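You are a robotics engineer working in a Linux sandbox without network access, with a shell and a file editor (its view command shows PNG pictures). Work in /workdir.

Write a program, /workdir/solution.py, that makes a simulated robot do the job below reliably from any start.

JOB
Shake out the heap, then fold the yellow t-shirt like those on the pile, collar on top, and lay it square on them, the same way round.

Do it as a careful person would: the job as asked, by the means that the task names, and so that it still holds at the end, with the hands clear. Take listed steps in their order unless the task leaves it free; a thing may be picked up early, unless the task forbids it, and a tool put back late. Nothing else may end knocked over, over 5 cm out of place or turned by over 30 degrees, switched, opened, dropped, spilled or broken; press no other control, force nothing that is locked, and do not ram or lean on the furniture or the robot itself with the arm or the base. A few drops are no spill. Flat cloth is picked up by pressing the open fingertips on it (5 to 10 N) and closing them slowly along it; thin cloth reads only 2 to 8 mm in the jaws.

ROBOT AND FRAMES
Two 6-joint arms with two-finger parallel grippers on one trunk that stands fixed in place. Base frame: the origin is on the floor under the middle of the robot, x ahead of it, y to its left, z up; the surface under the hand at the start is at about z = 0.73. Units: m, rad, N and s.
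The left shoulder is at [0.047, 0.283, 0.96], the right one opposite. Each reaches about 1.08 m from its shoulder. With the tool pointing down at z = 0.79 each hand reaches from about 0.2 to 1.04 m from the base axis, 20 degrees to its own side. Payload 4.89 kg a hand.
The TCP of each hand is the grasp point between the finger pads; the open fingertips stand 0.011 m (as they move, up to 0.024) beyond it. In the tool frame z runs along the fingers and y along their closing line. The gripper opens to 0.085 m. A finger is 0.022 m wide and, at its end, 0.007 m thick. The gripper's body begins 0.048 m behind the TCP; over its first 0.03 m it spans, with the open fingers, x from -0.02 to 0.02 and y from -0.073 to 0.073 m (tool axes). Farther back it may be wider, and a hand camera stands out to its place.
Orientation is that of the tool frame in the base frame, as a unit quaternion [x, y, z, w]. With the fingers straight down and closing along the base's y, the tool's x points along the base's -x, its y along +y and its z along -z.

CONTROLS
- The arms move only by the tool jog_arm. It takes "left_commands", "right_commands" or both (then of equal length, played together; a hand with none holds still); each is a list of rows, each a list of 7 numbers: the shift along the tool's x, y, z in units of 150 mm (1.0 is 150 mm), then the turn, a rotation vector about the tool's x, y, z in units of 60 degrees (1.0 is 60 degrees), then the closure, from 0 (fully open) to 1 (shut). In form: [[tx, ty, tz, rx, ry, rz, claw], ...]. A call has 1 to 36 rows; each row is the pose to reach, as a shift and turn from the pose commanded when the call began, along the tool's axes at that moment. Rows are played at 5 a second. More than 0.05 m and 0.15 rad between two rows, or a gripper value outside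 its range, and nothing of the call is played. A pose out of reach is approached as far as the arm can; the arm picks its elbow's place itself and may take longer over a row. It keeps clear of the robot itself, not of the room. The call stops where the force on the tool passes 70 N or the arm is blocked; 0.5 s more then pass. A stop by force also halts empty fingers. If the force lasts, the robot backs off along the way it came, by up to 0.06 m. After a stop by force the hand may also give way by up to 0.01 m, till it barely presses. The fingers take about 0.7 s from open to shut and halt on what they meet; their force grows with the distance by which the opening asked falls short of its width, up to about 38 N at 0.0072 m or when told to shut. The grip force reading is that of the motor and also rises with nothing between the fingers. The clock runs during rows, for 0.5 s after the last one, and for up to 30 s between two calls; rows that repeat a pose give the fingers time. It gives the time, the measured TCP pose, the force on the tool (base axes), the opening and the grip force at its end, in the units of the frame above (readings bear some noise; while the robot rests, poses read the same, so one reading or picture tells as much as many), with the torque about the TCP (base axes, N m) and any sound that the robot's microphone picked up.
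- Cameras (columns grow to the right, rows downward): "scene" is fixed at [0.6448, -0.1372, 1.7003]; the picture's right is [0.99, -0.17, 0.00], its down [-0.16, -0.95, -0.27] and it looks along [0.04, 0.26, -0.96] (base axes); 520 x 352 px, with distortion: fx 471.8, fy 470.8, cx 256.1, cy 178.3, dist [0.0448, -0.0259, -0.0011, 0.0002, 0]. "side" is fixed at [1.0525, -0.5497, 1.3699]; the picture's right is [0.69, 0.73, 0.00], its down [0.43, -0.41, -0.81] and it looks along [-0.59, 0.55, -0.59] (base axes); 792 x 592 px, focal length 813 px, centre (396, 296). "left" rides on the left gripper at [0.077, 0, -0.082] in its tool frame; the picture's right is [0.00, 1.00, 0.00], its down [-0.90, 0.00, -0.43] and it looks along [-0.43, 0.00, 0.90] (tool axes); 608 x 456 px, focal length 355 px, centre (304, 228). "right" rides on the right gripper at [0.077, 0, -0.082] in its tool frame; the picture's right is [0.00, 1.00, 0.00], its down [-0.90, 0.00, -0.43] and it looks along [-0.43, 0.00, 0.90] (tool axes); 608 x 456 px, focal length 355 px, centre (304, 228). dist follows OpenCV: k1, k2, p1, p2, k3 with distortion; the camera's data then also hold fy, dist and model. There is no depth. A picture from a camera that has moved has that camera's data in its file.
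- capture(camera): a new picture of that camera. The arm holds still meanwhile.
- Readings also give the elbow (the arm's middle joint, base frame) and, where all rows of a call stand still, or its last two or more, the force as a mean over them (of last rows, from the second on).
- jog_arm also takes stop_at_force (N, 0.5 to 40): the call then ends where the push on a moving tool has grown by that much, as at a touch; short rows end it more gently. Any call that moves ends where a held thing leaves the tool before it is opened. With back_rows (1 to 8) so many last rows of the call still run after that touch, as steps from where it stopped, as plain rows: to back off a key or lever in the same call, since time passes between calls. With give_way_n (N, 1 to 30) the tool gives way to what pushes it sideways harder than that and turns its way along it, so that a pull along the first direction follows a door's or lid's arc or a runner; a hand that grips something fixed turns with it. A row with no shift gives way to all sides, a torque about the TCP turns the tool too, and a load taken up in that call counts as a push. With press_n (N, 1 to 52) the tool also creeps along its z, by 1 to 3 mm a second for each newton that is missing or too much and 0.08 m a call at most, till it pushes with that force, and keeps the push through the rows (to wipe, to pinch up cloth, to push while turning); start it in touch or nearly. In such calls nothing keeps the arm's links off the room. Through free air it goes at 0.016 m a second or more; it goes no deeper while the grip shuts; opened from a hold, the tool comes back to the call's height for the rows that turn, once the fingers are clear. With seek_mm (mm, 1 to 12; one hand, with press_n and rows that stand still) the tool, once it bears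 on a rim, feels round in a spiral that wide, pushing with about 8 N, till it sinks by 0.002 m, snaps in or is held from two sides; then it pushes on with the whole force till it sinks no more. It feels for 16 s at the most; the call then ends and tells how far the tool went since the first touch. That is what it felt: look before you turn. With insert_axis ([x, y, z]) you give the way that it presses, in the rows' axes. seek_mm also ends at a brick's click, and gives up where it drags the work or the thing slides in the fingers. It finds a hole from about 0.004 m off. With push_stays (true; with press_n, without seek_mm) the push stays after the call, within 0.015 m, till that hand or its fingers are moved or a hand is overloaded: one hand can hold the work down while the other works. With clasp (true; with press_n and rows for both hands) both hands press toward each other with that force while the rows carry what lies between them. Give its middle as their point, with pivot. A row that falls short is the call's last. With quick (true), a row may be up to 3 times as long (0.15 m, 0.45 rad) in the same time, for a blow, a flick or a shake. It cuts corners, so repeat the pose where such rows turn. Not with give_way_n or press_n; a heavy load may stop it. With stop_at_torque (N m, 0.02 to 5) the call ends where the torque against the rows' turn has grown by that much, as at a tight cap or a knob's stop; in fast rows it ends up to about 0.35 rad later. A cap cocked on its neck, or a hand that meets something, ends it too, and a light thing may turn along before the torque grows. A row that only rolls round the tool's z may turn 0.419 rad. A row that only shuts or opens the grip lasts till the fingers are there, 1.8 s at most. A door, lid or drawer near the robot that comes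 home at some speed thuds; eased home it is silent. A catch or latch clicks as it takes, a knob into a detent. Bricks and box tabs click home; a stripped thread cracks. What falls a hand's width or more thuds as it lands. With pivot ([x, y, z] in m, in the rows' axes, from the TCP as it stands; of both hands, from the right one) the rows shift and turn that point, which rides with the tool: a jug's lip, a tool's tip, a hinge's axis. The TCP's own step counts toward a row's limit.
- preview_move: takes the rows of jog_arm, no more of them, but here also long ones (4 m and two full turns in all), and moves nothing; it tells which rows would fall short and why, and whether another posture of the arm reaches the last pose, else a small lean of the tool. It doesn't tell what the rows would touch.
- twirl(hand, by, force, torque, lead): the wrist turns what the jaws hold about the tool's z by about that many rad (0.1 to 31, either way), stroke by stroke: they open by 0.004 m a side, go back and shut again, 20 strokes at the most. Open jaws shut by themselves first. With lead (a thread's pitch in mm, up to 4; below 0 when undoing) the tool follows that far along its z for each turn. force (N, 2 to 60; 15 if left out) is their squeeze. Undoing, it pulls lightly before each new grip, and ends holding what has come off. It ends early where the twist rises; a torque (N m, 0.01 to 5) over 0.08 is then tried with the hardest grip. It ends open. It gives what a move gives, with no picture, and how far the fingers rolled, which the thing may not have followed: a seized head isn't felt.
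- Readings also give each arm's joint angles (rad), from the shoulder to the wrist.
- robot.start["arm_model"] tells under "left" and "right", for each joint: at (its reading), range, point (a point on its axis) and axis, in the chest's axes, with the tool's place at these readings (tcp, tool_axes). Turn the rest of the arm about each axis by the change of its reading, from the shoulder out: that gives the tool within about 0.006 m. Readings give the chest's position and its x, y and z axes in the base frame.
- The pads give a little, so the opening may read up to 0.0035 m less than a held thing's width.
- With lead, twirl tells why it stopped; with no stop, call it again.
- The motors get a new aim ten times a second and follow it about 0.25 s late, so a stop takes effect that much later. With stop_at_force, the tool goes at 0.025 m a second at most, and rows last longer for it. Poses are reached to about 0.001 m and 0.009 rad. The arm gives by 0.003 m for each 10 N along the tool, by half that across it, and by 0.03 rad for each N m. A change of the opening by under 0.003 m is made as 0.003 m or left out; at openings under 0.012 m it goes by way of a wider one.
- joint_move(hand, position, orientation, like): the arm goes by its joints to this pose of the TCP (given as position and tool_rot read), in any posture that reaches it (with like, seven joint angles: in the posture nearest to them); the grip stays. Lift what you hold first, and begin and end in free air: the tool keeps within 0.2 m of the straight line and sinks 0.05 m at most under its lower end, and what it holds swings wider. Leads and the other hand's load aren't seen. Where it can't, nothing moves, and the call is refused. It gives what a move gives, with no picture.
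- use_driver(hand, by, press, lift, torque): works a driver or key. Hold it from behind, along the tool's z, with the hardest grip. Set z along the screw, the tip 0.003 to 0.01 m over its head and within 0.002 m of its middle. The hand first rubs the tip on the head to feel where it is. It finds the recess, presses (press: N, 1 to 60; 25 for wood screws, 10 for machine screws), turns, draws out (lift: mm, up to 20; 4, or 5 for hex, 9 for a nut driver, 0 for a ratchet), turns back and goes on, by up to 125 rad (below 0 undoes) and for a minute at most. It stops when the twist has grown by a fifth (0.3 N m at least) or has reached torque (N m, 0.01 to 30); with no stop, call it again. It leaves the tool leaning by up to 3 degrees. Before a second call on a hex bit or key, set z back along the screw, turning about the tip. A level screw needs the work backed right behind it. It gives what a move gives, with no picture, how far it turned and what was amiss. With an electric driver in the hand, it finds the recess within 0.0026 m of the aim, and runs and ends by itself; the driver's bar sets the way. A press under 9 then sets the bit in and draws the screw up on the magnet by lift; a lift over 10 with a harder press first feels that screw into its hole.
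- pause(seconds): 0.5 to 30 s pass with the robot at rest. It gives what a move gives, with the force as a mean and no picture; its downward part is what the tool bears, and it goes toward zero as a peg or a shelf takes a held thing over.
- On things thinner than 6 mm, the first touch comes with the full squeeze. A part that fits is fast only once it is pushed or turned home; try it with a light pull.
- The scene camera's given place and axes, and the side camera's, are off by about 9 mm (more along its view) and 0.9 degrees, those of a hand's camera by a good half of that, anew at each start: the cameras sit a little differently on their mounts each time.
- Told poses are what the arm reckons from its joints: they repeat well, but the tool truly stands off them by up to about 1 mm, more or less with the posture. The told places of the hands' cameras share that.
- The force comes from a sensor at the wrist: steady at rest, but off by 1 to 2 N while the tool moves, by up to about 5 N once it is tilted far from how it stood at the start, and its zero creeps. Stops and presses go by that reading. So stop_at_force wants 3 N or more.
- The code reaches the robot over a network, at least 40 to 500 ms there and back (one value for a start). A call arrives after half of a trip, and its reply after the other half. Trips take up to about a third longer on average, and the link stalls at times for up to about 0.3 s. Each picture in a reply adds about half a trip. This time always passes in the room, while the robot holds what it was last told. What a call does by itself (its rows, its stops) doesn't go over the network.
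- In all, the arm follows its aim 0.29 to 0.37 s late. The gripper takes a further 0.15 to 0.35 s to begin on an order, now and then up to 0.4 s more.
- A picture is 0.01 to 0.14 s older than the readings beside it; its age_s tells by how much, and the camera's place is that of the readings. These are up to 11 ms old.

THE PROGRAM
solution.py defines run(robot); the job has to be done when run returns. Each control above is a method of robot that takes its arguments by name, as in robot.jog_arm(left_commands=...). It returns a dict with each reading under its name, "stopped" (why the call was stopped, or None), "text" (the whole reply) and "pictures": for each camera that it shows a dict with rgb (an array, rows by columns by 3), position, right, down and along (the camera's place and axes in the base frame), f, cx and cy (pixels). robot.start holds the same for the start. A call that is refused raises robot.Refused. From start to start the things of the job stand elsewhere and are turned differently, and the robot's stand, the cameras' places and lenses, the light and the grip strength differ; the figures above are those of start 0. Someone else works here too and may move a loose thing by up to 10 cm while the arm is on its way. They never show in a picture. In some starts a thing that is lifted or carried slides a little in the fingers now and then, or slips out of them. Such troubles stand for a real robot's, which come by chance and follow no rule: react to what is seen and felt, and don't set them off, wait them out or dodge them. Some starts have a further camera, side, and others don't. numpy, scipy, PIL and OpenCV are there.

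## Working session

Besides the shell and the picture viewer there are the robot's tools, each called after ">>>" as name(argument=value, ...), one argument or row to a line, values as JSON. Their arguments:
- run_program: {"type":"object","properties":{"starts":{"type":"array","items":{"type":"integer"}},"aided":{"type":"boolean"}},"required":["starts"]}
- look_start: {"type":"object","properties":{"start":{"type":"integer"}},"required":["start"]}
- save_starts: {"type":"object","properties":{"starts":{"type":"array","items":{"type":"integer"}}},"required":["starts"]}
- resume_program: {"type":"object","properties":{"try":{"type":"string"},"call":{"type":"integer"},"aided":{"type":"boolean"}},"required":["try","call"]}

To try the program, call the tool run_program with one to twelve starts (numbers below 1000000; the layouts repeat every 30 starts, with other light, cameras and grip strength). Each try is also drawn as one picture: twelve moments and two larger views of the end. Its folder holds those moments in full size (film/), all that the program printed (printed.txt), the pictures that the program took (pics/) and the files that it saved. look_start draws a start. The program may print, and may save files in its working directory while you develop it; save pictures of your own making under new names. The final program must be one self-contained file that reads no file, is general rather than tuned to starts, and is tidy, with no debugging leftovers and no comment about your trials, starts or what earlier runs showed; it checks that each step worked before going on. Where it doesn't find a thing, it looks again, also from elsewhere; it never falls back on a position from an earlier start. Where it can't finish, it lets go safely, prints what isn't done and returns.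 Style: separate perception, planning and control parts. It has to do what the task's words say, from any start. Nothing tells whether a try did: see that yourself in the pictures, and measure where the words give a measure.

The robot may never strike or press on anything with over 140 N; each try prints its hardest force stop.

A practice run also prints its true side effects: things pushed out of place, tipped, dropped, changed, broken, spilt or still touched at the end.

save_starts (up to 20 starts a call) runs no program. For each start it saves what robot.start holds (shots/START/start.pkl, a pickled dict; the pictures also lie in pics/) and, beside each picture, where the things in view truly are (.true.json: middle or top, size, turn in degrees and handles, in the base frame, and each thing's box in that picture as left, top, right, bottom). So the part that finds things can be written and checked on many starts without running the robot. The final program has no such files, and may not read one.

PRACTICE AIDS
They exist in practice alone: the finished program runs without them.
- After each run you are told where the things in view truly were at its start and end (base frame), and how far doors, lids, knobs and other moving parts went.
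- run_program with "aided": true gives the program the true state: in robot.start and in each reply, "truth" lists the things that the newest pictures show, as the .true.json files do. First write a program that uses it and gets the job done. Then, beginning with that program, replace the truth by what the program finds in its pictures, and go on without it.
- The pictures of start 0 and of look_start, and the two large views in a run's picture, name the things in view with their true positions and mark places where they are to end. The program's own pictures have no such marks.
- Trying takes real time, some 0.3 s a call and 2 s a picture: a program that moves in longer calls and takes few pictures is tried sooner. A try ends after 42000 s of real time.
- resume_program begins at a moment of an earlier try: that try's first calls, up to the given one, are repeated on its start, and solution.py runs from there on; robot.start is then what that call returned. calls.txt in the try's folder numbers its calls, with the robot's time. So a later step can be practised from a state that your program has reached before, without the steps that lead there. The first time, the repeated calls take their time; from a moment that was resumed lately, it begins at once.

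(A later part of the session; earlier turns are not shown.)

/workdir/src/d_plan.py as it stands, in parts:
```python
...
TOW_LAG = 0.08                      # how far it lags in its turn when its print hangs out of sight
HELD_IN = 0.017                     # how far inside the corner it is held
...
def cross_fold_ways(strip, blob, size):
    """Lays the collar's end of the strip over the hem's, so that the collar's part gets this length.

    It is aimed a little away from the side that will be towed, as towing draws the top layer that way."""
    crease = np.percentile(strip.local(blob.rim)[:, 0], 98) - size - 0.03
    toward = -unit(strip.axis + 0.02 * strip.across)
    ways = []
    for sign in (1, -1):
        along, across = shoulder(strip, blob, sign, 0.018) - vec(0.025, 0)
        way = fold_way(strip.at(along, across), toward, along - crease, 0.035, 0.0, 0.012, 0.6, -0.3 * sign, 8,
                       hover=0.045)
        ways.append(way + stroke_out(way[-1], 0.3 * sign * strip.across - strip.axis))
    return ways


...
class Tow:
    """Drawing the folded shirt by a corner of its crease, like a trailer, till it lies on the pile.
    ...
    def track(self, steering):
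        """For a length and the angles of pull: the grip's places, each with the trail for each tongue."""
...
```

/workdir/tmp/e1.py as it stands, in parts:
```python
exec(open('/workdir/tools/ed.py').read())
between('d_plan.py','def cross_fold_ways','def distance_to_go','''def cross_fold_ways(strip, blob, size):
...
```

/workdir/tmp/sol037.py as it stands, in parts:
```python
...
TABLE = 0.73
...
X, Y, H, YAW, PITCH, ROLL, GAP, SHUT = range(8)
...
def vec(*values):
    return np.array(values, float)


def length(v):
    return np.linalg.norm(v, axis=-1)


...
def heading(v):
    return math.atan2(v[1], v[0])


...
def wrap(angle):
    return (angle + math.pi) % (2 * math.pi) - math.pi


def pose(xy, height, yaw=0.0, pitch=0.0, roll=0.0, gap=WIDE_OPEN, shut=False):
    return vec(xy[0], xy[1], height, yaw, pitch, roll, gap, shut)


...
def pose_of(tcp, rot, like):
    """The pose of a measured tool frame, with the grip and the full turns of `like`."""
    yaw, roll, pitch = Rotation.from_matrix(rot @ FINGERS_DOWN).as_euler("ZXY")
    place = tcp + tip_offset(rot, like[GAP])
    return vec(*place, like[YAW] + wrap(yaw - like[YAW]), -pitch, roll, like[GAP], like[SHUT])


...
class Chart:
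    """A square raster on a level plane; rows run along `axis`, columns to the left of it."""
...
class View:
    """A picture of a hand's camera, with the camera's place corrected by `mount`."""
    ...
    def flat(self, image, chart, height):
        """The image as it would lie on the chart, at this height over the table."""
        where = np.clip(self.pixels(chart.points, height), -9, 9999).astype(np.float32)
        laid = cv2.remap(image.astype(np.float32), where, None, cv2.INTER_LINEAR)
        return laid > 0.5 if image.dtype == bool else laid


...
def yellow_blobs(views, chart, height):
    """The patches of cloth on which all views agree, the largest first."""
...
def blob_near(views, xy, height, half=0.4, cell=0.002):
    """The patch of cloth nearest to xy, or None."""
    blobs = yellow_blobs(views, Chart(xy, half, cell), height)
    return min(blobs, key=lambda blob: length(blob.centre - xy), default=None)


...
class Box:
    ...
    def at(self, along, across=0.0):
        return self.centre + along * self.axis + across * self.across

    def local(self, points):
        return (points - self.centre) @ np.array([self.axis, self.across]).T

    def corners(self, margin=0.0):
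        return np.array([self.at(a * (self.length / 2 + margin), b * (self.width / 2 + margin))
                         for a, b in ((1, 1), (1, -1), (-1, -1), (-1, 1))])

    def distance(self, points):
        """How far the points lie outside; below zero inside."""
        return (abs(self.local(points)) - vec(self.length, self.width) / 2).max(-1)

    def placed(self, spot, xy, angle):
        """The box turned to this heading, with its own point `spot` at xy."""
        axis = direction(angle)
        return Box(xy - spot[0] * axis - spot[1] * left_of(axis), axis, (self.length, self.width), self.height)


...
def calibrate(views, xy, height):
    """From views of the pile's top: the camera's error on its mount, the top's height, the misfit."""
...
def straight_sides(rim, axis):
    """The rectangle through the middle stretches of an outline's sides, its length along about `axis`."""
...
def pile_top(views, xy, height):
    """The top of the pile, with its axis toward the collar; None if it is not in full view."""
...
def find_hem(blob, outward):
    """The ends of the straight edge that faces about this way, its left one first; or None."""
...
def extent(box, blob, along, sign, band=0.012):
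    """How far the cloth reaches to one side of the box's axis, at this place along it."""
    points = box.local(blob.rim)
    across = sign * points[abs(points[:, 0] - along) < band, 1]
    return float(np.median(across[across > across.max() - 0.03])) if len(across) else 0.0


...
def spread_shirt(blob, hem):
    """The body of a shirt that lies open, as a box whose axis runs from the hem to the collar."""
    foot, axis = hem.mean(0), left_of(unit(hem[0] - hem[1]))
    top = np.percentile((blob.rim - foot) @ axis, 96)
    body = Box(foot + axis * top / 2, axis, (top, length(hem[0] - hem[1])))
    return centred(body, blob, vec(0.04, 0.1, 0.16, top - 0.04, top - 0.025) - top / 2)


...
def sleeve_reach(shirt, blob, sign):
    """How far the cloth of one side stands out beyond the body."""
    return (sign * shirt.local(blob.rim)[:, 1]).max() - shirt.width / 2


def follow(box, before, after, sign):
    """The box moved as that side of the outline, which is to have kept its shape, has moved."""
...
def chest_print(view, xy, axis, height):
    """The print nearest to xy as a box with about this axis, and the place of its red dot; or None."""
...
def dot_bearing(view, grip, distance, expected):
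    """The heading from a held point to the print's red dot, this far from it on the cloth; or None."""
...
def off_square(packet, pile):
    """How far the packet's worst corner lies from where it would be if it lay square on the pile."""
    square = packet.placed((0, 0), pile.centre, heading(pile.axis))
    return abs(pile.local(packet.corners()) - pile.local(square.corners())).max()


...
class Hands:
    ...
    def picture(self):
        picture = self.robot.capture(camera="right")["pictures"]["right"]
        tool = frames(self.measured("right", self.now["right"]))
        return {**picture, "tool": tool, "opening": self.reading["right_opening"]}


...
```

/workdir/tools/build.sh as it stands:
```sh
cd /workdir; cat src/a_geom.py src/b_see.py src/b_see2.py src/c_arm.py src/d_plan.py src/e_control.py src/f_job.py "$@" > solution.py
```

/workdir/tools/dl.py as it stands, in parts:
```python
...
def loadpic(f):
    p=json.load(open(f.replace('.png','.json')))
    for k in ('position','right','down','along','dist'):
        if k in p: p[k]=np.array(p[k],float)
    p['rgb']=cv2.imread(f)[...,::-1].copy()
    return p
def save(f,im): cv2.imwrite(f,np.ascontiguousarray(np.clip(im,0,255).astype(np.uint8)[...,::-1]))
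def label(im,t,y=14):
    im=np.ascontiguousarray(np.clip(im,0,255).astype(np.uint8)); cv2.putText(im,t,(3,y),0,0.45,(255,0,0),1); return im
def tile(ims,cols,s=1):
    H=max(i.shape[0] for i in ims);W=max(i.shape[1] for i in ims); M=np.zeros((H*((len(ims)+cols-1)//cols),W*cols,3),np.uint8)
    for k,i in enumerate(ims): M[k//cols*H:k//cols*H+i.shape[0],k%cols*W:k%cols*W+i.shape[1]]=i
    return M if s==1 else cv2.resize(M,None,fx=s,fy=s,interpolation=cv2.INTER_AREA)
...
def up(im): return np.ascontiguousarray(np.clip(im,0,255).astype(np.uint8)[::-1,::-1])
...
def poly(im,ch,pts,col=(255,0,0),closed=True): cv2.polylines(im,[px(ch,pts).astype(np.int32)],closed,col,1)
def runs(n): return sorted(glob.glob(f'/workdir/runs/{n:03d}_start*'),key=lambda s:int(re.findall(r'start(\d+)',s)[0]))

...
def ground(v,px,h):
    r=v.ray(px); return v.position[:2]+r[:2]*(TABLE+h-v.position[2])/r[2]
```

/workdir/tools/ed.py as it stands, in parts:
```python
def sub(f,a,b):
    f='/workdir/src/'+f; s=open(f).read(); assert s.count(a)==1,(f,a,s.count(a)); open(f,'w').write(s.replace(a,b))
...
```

View /workdir/tmp/j.png

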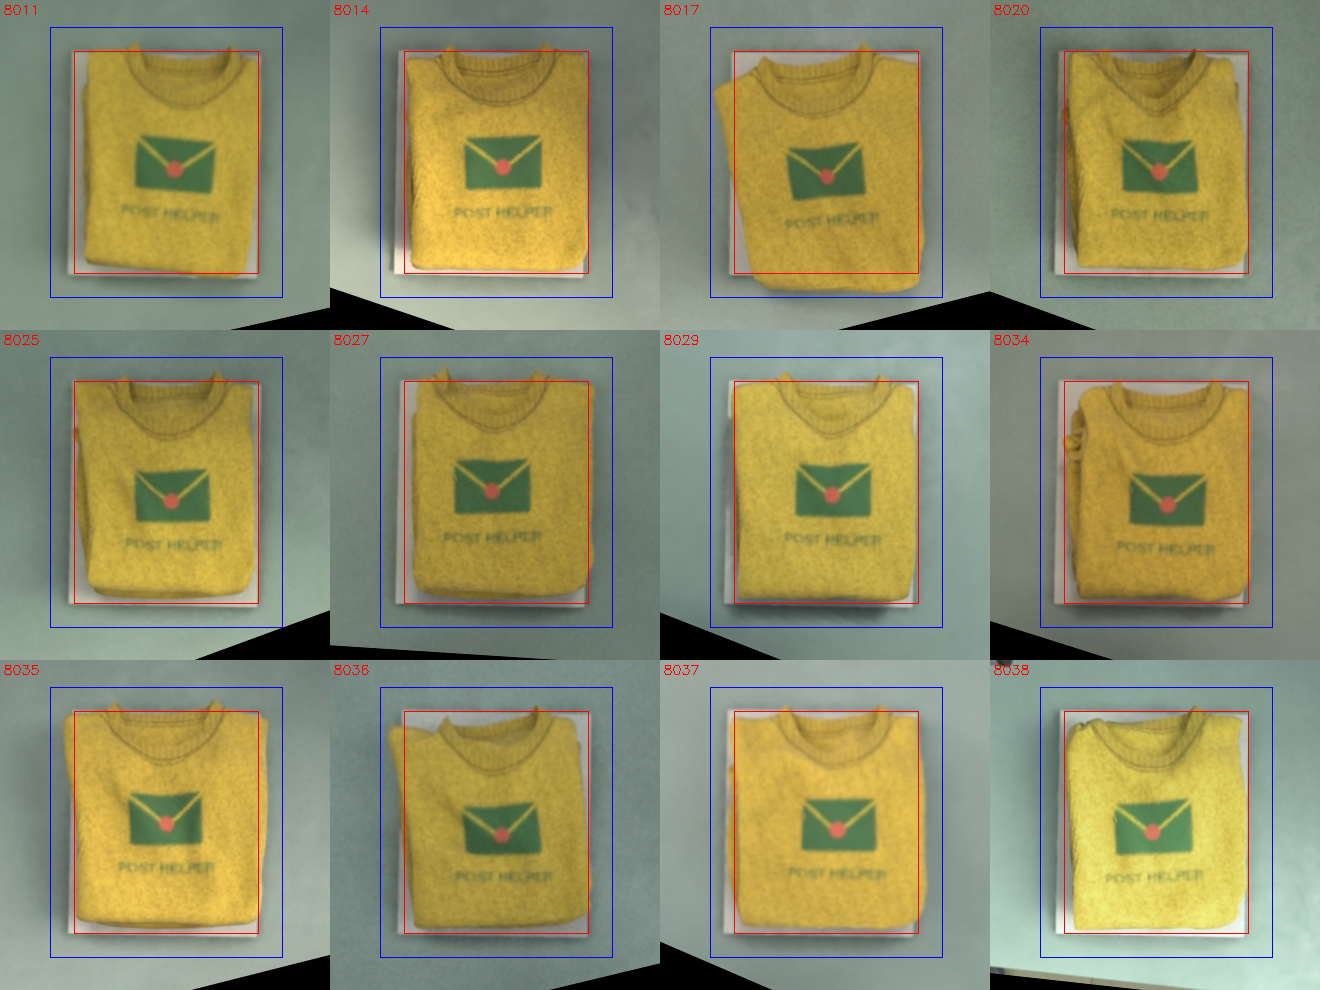

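View /workdir/tmp/a.png

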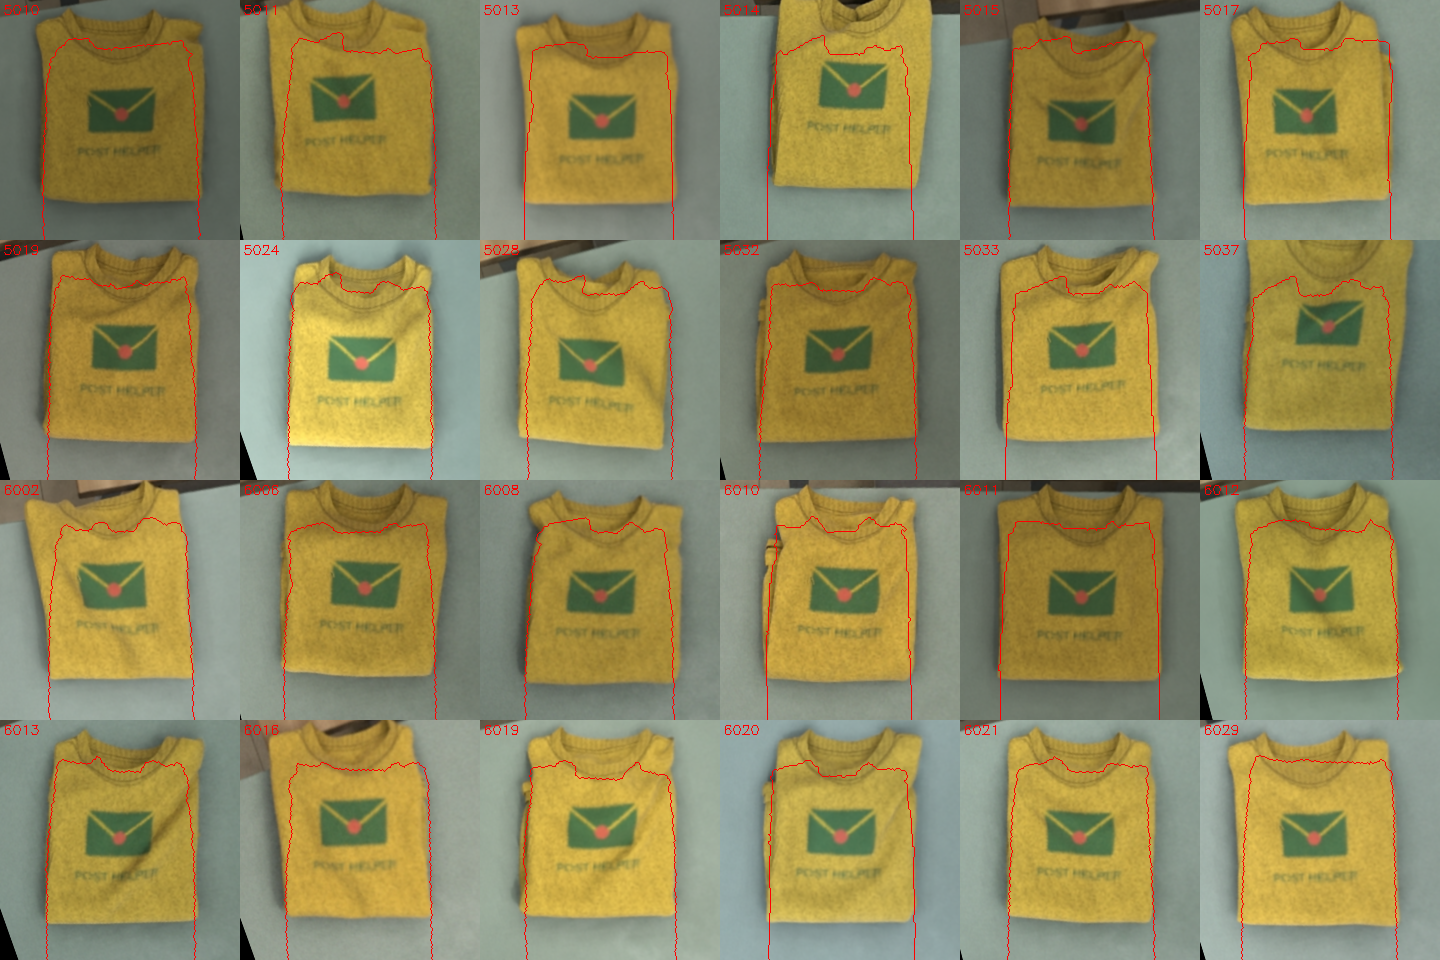

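```bash
cd /workdir; cat > tmp/strips.py <<'EOF'
exec(open('/workdir/tools/dl.py').read())
CAM=np.array([[0,1,0],[-0.9023,0,-0.4311],[-0.4311,0,0.9023]])
def load(f):
    p=loadpic(f); A=np.array([p['right'],p['down'],p['along']]); rot=A.T@CAM
    p['tool']=(p['position']-rot@vec(0.077,0,-0.082),rot); p['opening']=0.085; return p
def stages(r):
    F=[f for f in sorted(glob.glob(r+'/pics/*_right.png')) if not os.path.basename(f).startswith('000')]
    V=[View(load(f)) for f in F[:10]]
    k=next(i for i,v in enumerate(V) if v.position[2]<1.29)
    b=[b for b in yellow_blobs([V[k-1]],Chart((0.7,-0.3),0.85,0.004),0.03) if b.fill>0.84 and 0.025<b.area<0.055 and b.centre[1]<-0.25][0]
    views=V[k:k+4]+[V[k-1]]; m,h,mis=calibrate(views,b.centre,0.04); P=pile_top([views[0]]+views[3:],b.centre,h)
    out=[]
    for f in F[k+6:-4]:
        v=View(load(f),m)
        if v.position[2]<1.05: continue
        c=ground(v,vec(304,160),0.006)
        B=[x for x in yellow_blobs([v],Chart(c,0.4),0.005) if P.distance(x.centre)>0.08 and x.whole]
        if B: out.append((v,B[0]))
    i=max(range(len(out)),key=lambda i:out[i][1].area)
    return P,m,F,out[i:i+4]
if __name__=='__main__':
    ims=[]; show=sys.argv[1].split(',')
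    for n in sys.argv[2:]:
      for r in runs(int(n)):
        s=r.split('start')[1]; P,m,F,st=stages(r)
        S=spread_shirt(st[0][1],find_hem(st[0][1],vec(0.1,1)))
        S1=follow(S,st[0][1],st[1][1],1); S2=follow(S1,st[1][1],st[2][1],-1)
        U=(-0.17,-0.08,0,0.08,0.13,0.16)
        print(s,'reach %2.0f %2.0f'%tuple(1000*sleeve_reach(S,st[0][1],q) for q in (-1,1)),'moved %3.0f'%(1000*S.local(S1.centre)[1]),'near',[round(1000*extent(S1,st[1][1],u,-1,0.005)) for u in U],'| width',[round(1000*(extent(S2,st[2][1],u,-1,0.005)+extent(S2,st[2][1],u,1,0.005))) for u in U])
        if s in show:
            ch=Chart(S.centre,0.27,0.54/380,S.axis)
            for v,b in st: ims.append(label(up(v.flat(v.rgb,ch,0.006))[:380,:380],s))
    if ims: save('/workdir/tmp/a.png',tile(ims,4))
EOF
python3 tmp/strips.py 8017,8035,8036 35 36 37
```

```text
5010 reach 67 45 moved -67 near [87, 90, 92, 98, 104, 105] | width [171, 179, 183, 186, 191, 190]
5011 reach 81 34 moved  -2 near [83, 90, 89, 90, 92, 91] | width [165, 178, 179, 180, 184, 180]
5013 reach 71 59 moved  -4 near [84, 89, 91, 90, 94, 93] | width [162, 172, 174, 172, 176, 176]
5014 reach 44 63 moved  -6 near [78, 82, 85, 86, 89, 90] | width [154, 166, 170, 168, 174, 172]
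5015 reach 46 41 moved -85 near [79, 83, 83, 84, 86, 84] | width [159, 166, 168, 169, 169, 167]
5017 reach 54 46 moved -83 near [70, 78, 82, 83, 84, 86] | width [166, 168, 170, 168, 172, 170]
5019 reach 37 66 moved  -2 near [87, 86, 87, 87, 89, 89] | width [162, 170, 173, 174, 178, 177]
5024 reach 45 56 moved  -2 near [83, 85, 85, 86, 86, 86] | width [160, 166, 167, 167, 168, 165]
5028 reach 41 55 moved  -2 near [81, 84, 81, 83, 84, 84] | width [163, 170, 168, 168, 170, 167]
5032 reach 75 51 moved  -5 near [81, 87, 91, 90, 90, 90] | width [163, 178, 183, 182, 182, 180]
5033 reach 69 45 moved  -3 near [80, 82, 89, 92, 96, 97] | width [158, 168, 176, 180, 184, 184]
5037 reach 77 43 moved  -3 near [80, 86, 87, 88, 92, 94] | width [157, 171, 172, 172, 176, 175]
6002 reach 46 50 moved -88 near [78, 84, 84, 85, 88, 88] | width [153, 165, 169, 170, 175, 174]
6006 reach 78 59 moved  -5 near [82, 86, 88, 91, 94, 92] | width [163, 174, 177, 177, 182, 177]
6008 reach 80 55 moved  -5 near [77, 81, 81, 81, 85, 86] | width [156, 172, 174, 172, 177, 176]
6010 reach 46 70 moved  -4 near [77, 82, 82, 85, 84, 86] | width [154, 166, 170, 170, 170, 168]
6011 reach 60 44 moved  -3 near [85, 90, 92, 92, 95, 95] | width [172, 184, 186, 186, 190, 188]
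6012 reach 50 60 moved  -2 near [91, 92, 91, 89, 90, 91] | width [165, 177, 178, 177, 180, 176]
6013 reach 49 52 moved  -3 near [79, 84, 83, 84, 86, 86] | width [160, 172, 174, 175, 178, 177]
6016 reach 46 59 moved -75 near [83, 87, 87, 87, 90, 90] | width [160, 168, 170, 168, 170, 168]
6019 reach 81 64 moved  -5 near [85, 90, 89, 89, 90, 91] | width [164, 175, 175, 173, 175, 171]
6020 reach 48 59 moved  -4 near [84, 84, 83, 82, 84, 85] | width [160, 170, 170, 166, 168, 166]
6021 reach 45 54 moved  -5 near [79, 82, 84, 87, 90, 89] | width [157, 166, 171, 172, 174, 171]
6029 reach 77 91 moved  -4 near [82, 85, 85, 83, 85, 85] | width [169, 178, 181, 182, 185, 184]
8011 reach 40 66 moved  -5 near [79, 79, 80, 82, 85, 85] | width [161, 163, 163, 163, 167, 166]
8014 reach 72 58 moved  -2 near [81, 90, 91, 89, 93, 94] | width [162, 178, 178, 176, 180, 180]
8017 reach 76 37 moved -80 near [82, 85, 89, 90, 93, 96] | width [160, 171, 175, 177, 180, 177]
8020 reach 51 60 moved  -5 near [81, 81, 82, 82, 85, 86] | width [158, 172, 172, 170, 172, 172]
8025 reach 69 65 moved  -4 near [79, 82, 84, 87, 93, 96] | width [160, 170, 172, 173, 175, 176]
8027 reach 55 60 moved  -4 near [78, 83, 83, 83, 85, 87] | width [160, 170, 177, 177, 178, 178]
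8029 reach 43 53 moved  -4 near [84, 87, 87, 88, 88, 88] | width [169, 174, 176, 175, 177, 175]
8034 reach 79 57 moved  -5 near [80, 84, 85, 87, 90, 91] | width [159, 170, 173, 172, 175, 173]
8035 reach 67 47 moved  -3 near [82, 88, 90, 93, 95, 99] | width [164, 182, 188, 190, 196, 194]
8036 reach 55 65 moved  -1 near [85, 87, 88, 89, 90, 92] | width [0, 136, 176, 183, 86, 0]
8037 reach 68 54 moved  -3 near [83, 94, 95, 96, 96, 96] | width [169, 184, 185, 184, 185, 180]
8038 reach 54 52 moved  -3 near [80, 82, 84, 85, 87, 81] | width [161, 170, 171, 171, 174, 167]
```

View /workdir/tmp/a.png

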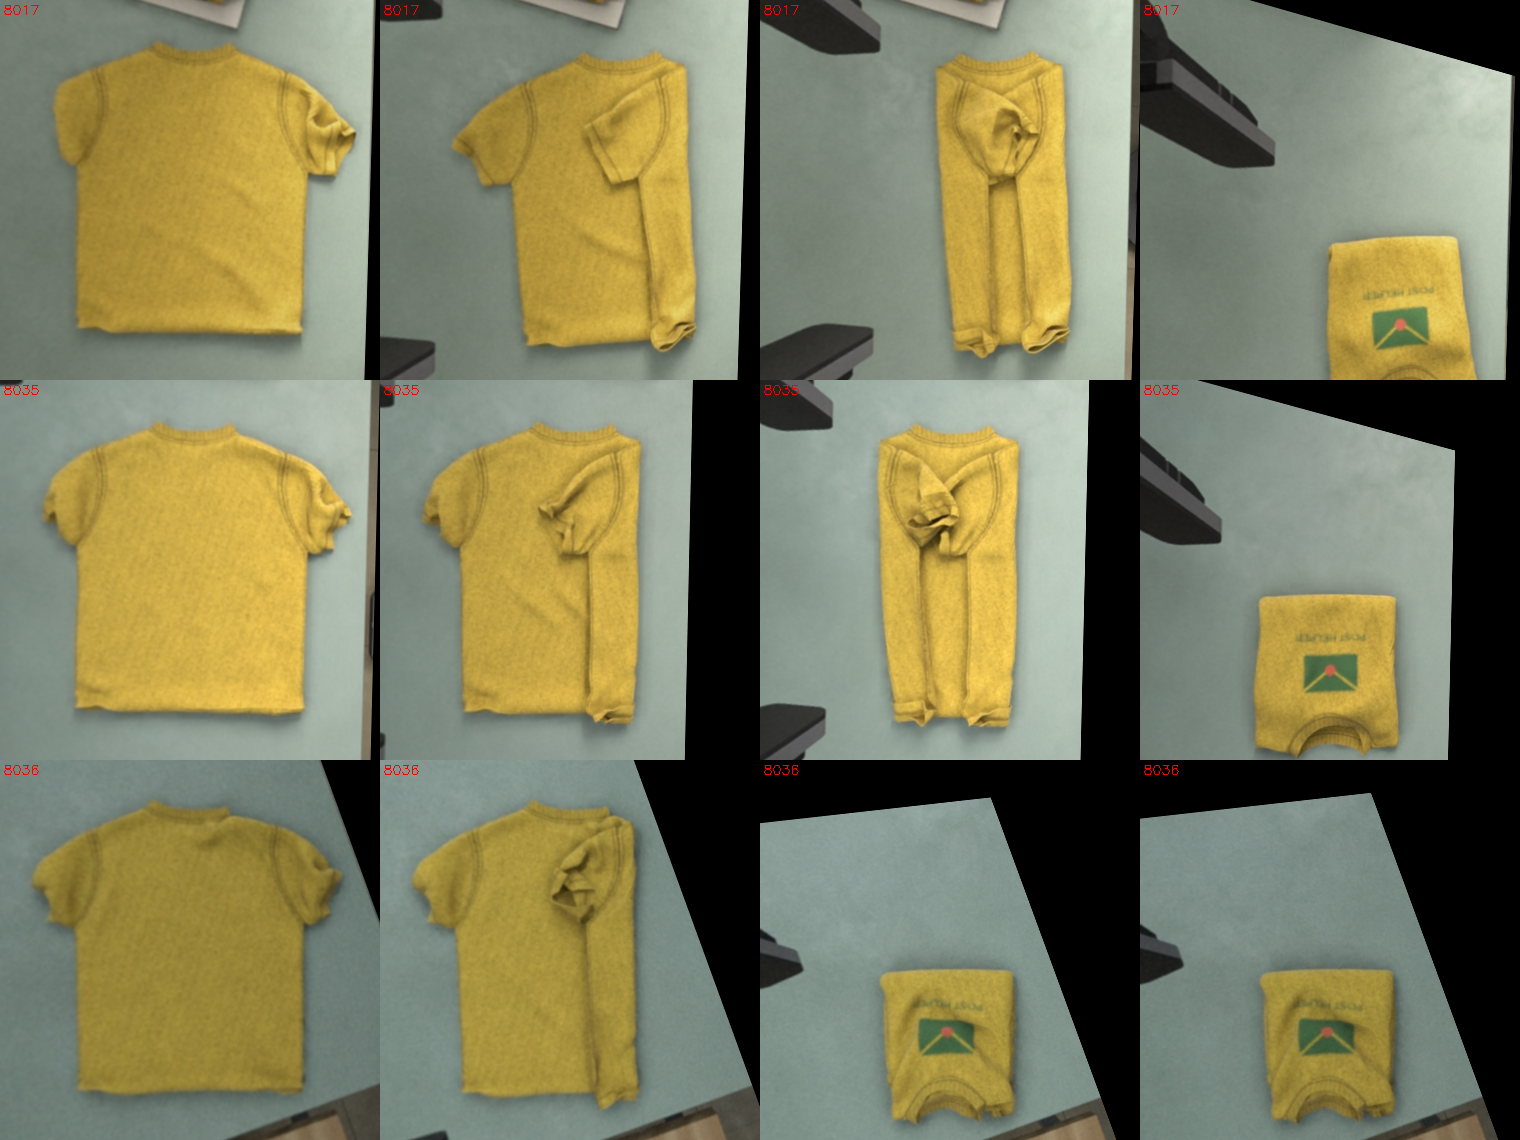

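```bash
cd /workdir; cat > tmp/tw.py <<'EOF'
__name__='x'
exec(open('/workdir/tmp/strips.py').read())
ims=[]
for r in sys.argv[1:]:
    P,m,F,st=stages(r)
    ch=Chart(P.at(0.02,0.13),0.3,0.6/400,P.axis)
    for f in F[-7:]:
        v=View(load(f),m); low=v.position[2]<1.02
        if low: im=cv2.resize(v.picture['rgb'],(400,300))
        else:
            im=up(v.flat(v.rgb,ch,0.012 if f==F[-7] or f==F[-6] else 0.05))[:400,:400].copy(); poly(im,ch,P.corners())
        ims.append(label(im,os.path.basename(f)))
    ims.append(ims[-1]*0)
save('/workdir/tmp/a.png',tile(ims,4))
EOF
python3 tmp/tw.py runs/037_start8017 runs/035_start5017; tail -16 runs/037_start8017/calls.txt
```

```text
53 159.7 s capture
54 163.4 s jog_arm
55 163.6 s capture
56 166.7 s jog_arm
57 174.8 s jog_arm
58 176.8 s jog_arm
59 177.0 s capture
60 179.4 s jog_arm
61 179.7 s capture
62 181.7 s jog_arm
63 182.0 s capture
64 183.7 s jog_arm
65 183.9 s capture
66 187.6 s jog_arm
67 191.7 s jog_arm
68 191.9 s capture
```

View /workdir/tmp/a.png

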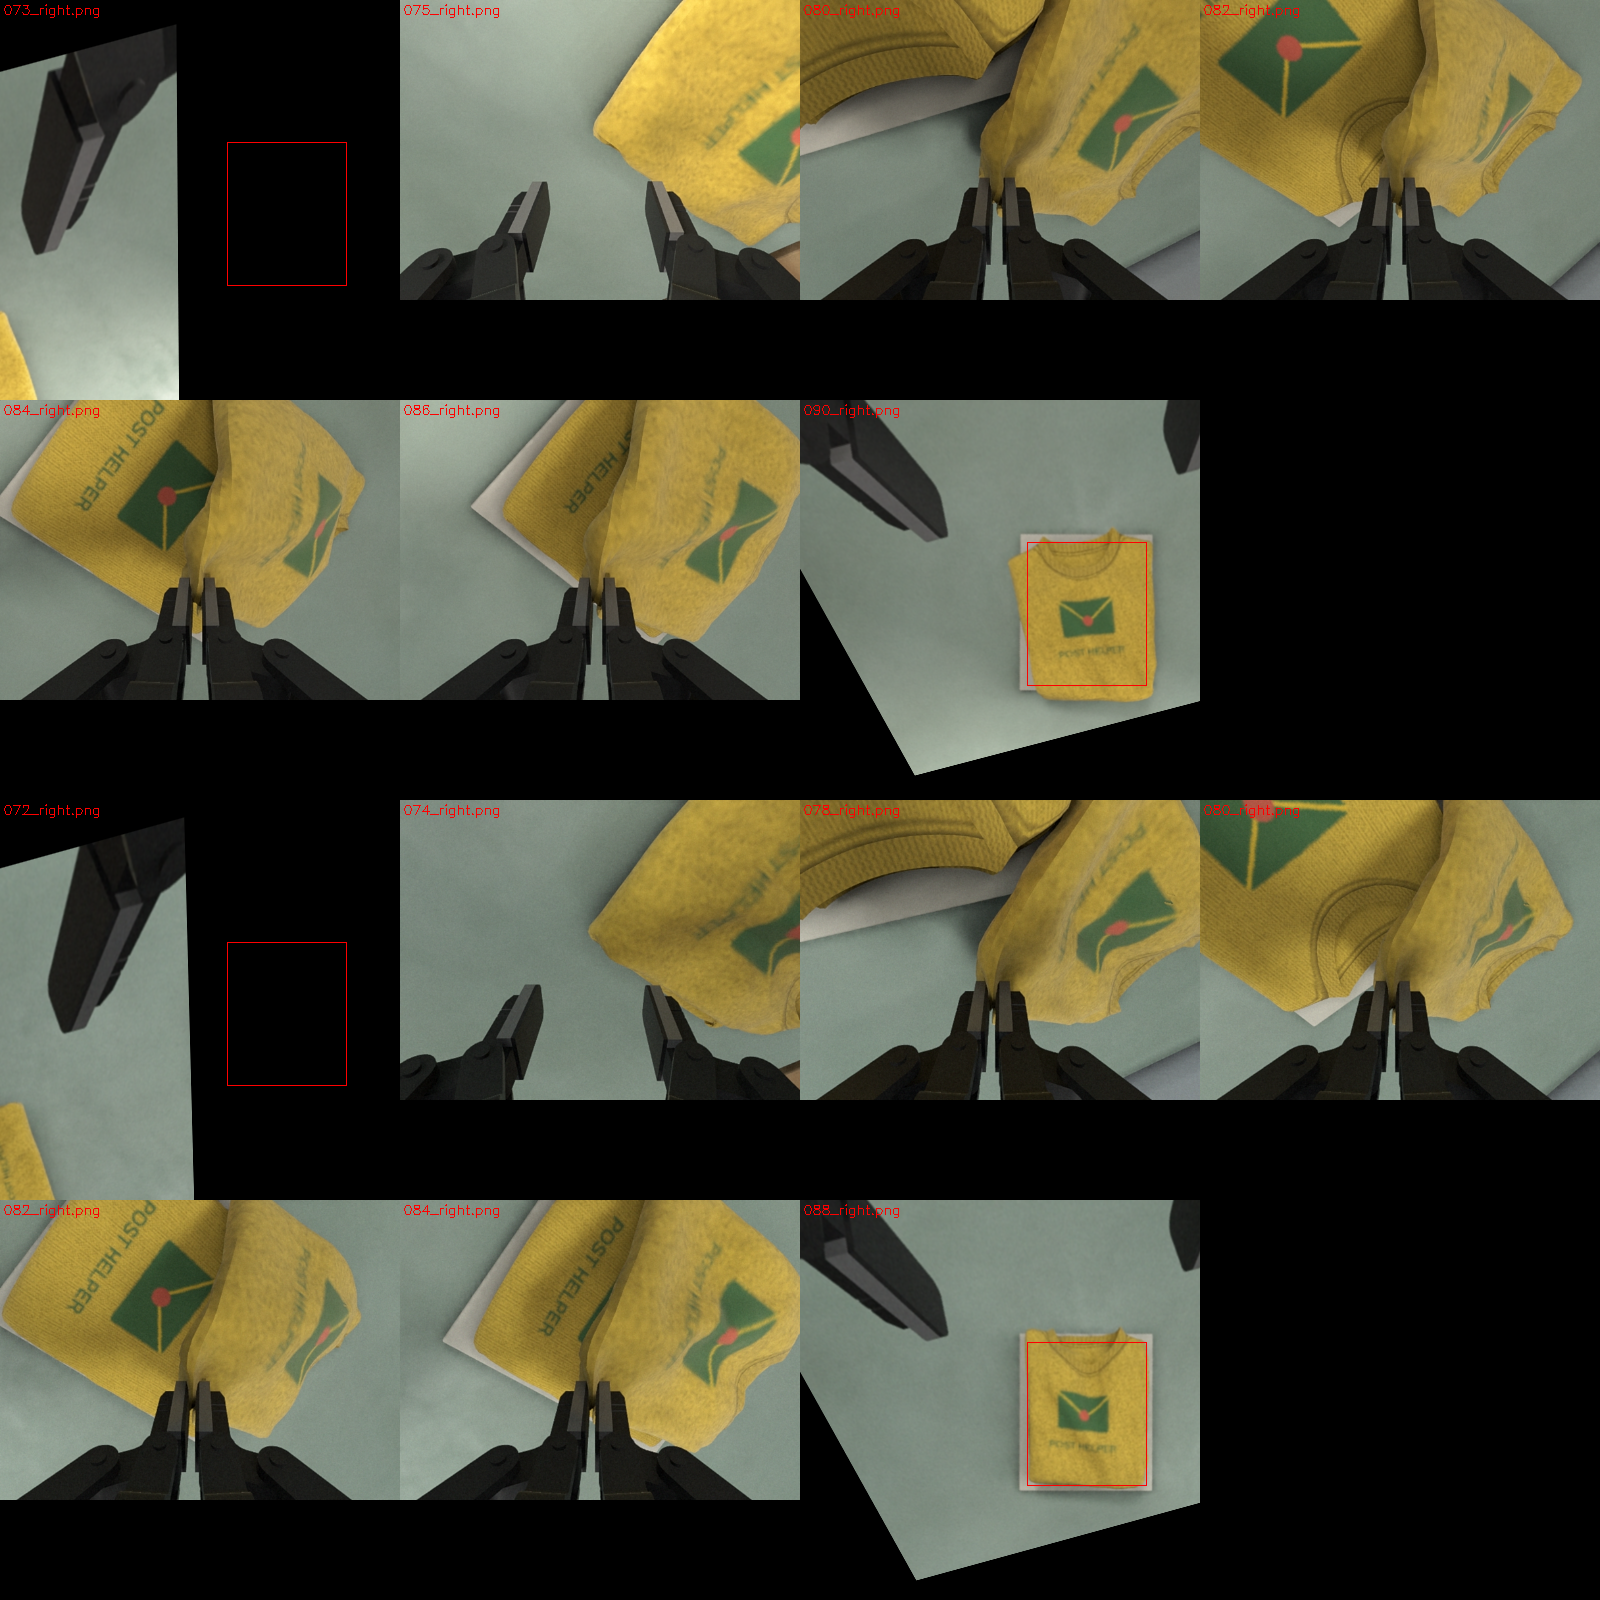

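```bash
cd /workdir; cat > tmp/tw2.py <<'EOF'
__name__='x'
exec(open('/workdir/tmp/strips.py').read())
ims=[];R=[]
for n in sys.argv[1:]:
  for r in runs(int(n)):
    s=r.split('start')[1]; P,m,F,st=stages(r)
    v=View(load(F[-7]),m); c=ground(v,vec(304,160),0.012); K=blob_near([v],c,0.012,0.44)
    KB=straight_sides(K.rim,vec(0.1,1)); pr=chest_print(v,KB.centre,KB.axis,0.025)
    if not pr: print(s,'?'); continue
    d=KB.local(pr[1]); spot=vec(HELD_IN-KB.length/2,-(KB.width/2-HELD_IN)); to_dot=d-spot
    loc=KB.local(K.rim); corner=loc[(loc@vec(-1,-1)).argmax()]
    v4=View(load(F[-2]),m); tcp,rot=v4.picture['tool']; g=pose_of(tcp,rot,pose((0,0),0,gap=0.035,shut=True))
    exp=g[YAW]+math.pi/2+heading(to_dot)-heading(-spot)
    b=dot_bearing(v4,g[:YAW]+vec(0,0,TABLE),length(to_dot),exp)
    ang=(exp-TOW_LAG if b is None else b)-heading(to_dot)
    T=Tow(KB.placed(spot,g[:H],ang),P,-1); end=T.track(T.steering)[-1]
    v3=View(load(F[-1]),m); pr3=chest_print(v3,P.centre,P.axis,P.height+0.028); E=KB.placed(d,pr3[1],heading(pr3[0].axis))
    row=[1000*KB.length,1000*KB.width,*(1000*(corner-spot)),math.degrees(wrap(ang-heading(P.axis))),1000*T.steering[0],*(1000*P.local(end[:2])),*(1000*P.local(T.outcome.centre)),math.degrees(wrap(heading(T.outcome.axis)-heading(P.axis))),*(1000*P.local(E.centre)),math.degrees(wrap(heading(E.axis)-heading(P.axis))),1000*off_square(E,P),math.degrees(wrap(heading(pr[0].axis)-heading(KB.axis)))]
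    R.append(row); print(s,' '.join('%5.0f'%x for x in row),b is None)
    if s in('8017','5017','8036','8011'):
        ch=Chart(KB.centre,0.16,0.001,KB.axis); im=up(v.flat(v.rgb,ch,0.012)); poly(im,ch,KB.corners()); ims.append(label(im,s))
print('       len   wid  corner    ang4  togo   gripend   plan centre turn | end centre turn  off printturn'); print(np.mean(R,0).round(1)); print(np.std(R,0).round(1))
save('/workdir/tmp/a.png',tile(ims,4))
EOF
python3 tmp/tw2.py 35 36 37
```

```text
5010   218   188   -12   -13     2    61   -86   -82     1     0     3     2    -2     4    11    -2 False
5011   225   186   -17   -13    -2    60   -90   -80     4    -3     1     2   -10    -2    14     3 False
5013   214   175   -13   -14    -7    60   -86   -74     4    -3     0     0   -10    -0    10    -2 False
5014   232   181   -15    -2    -4    61   -94   -77     4    -3     1    11   -10    -5    20    -2 False
5015   214   164   -12   -22    -9    60   -86   -68     5    -4    -0     3    -6    -1     9    -1 False
5017   226   175   -12    -7     2    57   -90   -76     3    -2     2     5    -9    -1    11    -2 False
5019 ?
5024   217   166   -15   -17    -8    55   -88   -69     4    -3     0     3    -9    -1    12    -1 False
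5028   210   172   -18   -13    -2    61   -83   -73     3    -1     2    -3    -7     3    12     7 False
5032   216   186    -8   -17    -6    60   -86   -79     5    -3     0     3    -8     1    10    -4 False
5033 ?
5037   242   182    -7    -9    -3    62   -99   -78     4    -2     1     2    -8    -1     9    -6 False
6002   222   171   -22    -8    -5    60   -89   -72     4    -2     1     6    -8    -3    13     0 False
6006   221   186   -10   -10    -5    60   -89   -80     4    -3     0     0    -8    -2    11    -4 False
6008   216   177   -10   -13   -10    63   -87   -74     5    -5    -1     7    -7    -3    14    -4 False
6010   217   177    -8   -12   -11    62   -88   -74     6    -6    -2     5   -14    -3    21     0 False
6011   222   188   -15   -13     3    61   -88   -82     1    -0     3     0    -5     1     7    -3 False
6012   223   180   -11   -17    -6    61   -90   -77     5    -4    -0     2   -13    -2    17    -0 False
6013   219   173    -8   -19    -1    62   -87   -74     3    -2     2     8    -7     2    11    -2 False
6016   229   171   -19   -14   -11    55   -94   -71     4    -2    -0     0    -4    -4    12    -5 False
6019   215   179   -10   -18    -6    59   -86   -76     4    -3     0     5    -9    -1    12    -7 False
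6020   220   174   -11   -13    -8    64   -89   -73     5    -4    -0     5    -5     1     8    -0 False
6021   217   170   -15   -13   -11    61   -88   -71     6    -6    -2     4   -11     1    13     4 False
6029   219   184   -19   -15    -1    62   -87   -79     2    -1     2     1    -6     0     6     0 False
8011   228   170   -18    -9   -14    63   -94   -71     6    -7    -3     2   -12    -4    19    -3 False
8014   226   180   -11   -15    -3    61   -91   -77     4    -3     1     4    -9     1    11    -2 False
8017   243   194    -9    -6    12    67   -99   -87    -2     2     5   -10    -6     8    26    -0 False
8020   225   172   -15   -16    -1    61   -90   -73     3    -2     2     0    -7     3    13     0 False
8025   212   170   -16   -16    -4    63   -84   -72     4    -3     0     5    -5     3    11    -1 False
8027   222   177    -5   -14    -1    61   -88   -76     3    -2     2    15    -5     0    15     4 False
8029   228   178   -17   -11     0    62   -91   -77     3    -2     2     7    -5    -1     8    -2 False
8034   217   181   -12   -12   -11    60   -88   -76     6    -5    -1     0   -12    -2    15    -3 False
8035   216   192   -11   -10     1    61   -85   -84     4    -2     2     5   -10     2    14    -0 False
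8036   204   176   -10   -20     4    61   -79   -76     1     0     4     5    -2     7    16     2 False
8037   223   192   -17   -11    -3    62   -89   -83     4    -3     1     1    -9    -1    11    -1 False
8038   221   174   -19    -6    -2    61   -88   -74     4    -2     1     2    -8     2    13     2 False
       len   wid  corner    ang4  togo   gripend   plan centre turn | end centre turn  off printturn
[ 2.211e+02  1.782e+02 -1.310e+01 -1.290e+01 -3.900e+00  6.100e+01
 -8.870e+01 -7.610e+01  3.700e+00 -2.600e+00  8.000e-01  3.200e+00
 -7.900e+00  1.000e-01  1.280e+01 -1.100e+00]
[7.8 7.5 4.  4.1 5.2 2.2 3.9 4.4 1.6 1.9 1.6 4.1 2.8 2.9 4.  2.8]
```

View /workdir/tmp/a.png

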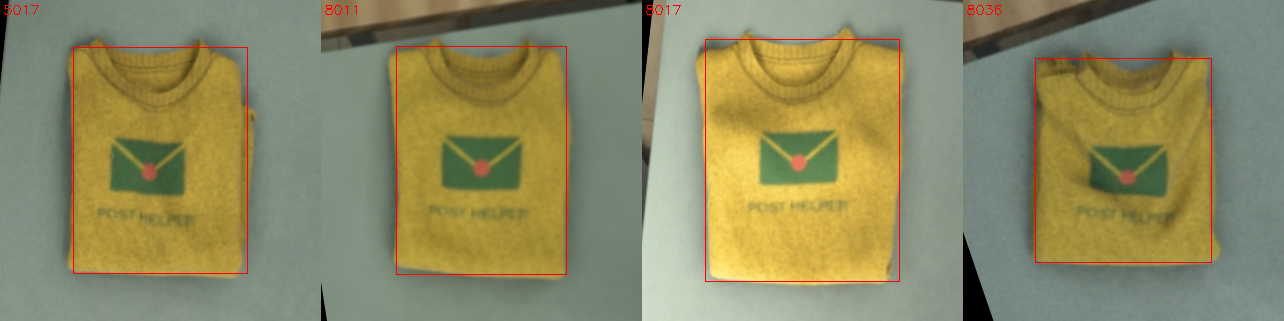

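```bash
cd /workdir; python3 - <<'EOF'
exec(open('/workdir/tools/ed.py').read())
sub('d_plan.py','- size - 0.03\n','- size - 0.026\n')
sub('d_plan.py','strip.axis + 0.02 * strip.across','strip.axis + 0.015 * strip.across')
EOF
sh tools/build.sh; python3 -c "import solution"; diff tmp/sol037.py solution.py; cp solution.py tmp/sol038.py; rm -rf src038; cp -r src src038
```

```text
862,863c862,863
<     crease = np.percentile(strip.local(blob.rim)[:, 0], 98) - size - 0.03
<     toward = -unit(strip.axis + 0.02 * strip.across)
---
>     crease = np.percentile(strip.local(blob.rim)[:, 0], 98) - size - 0.026
>     toward = -unit(strip.axis + 0.015 * strip.across)
```

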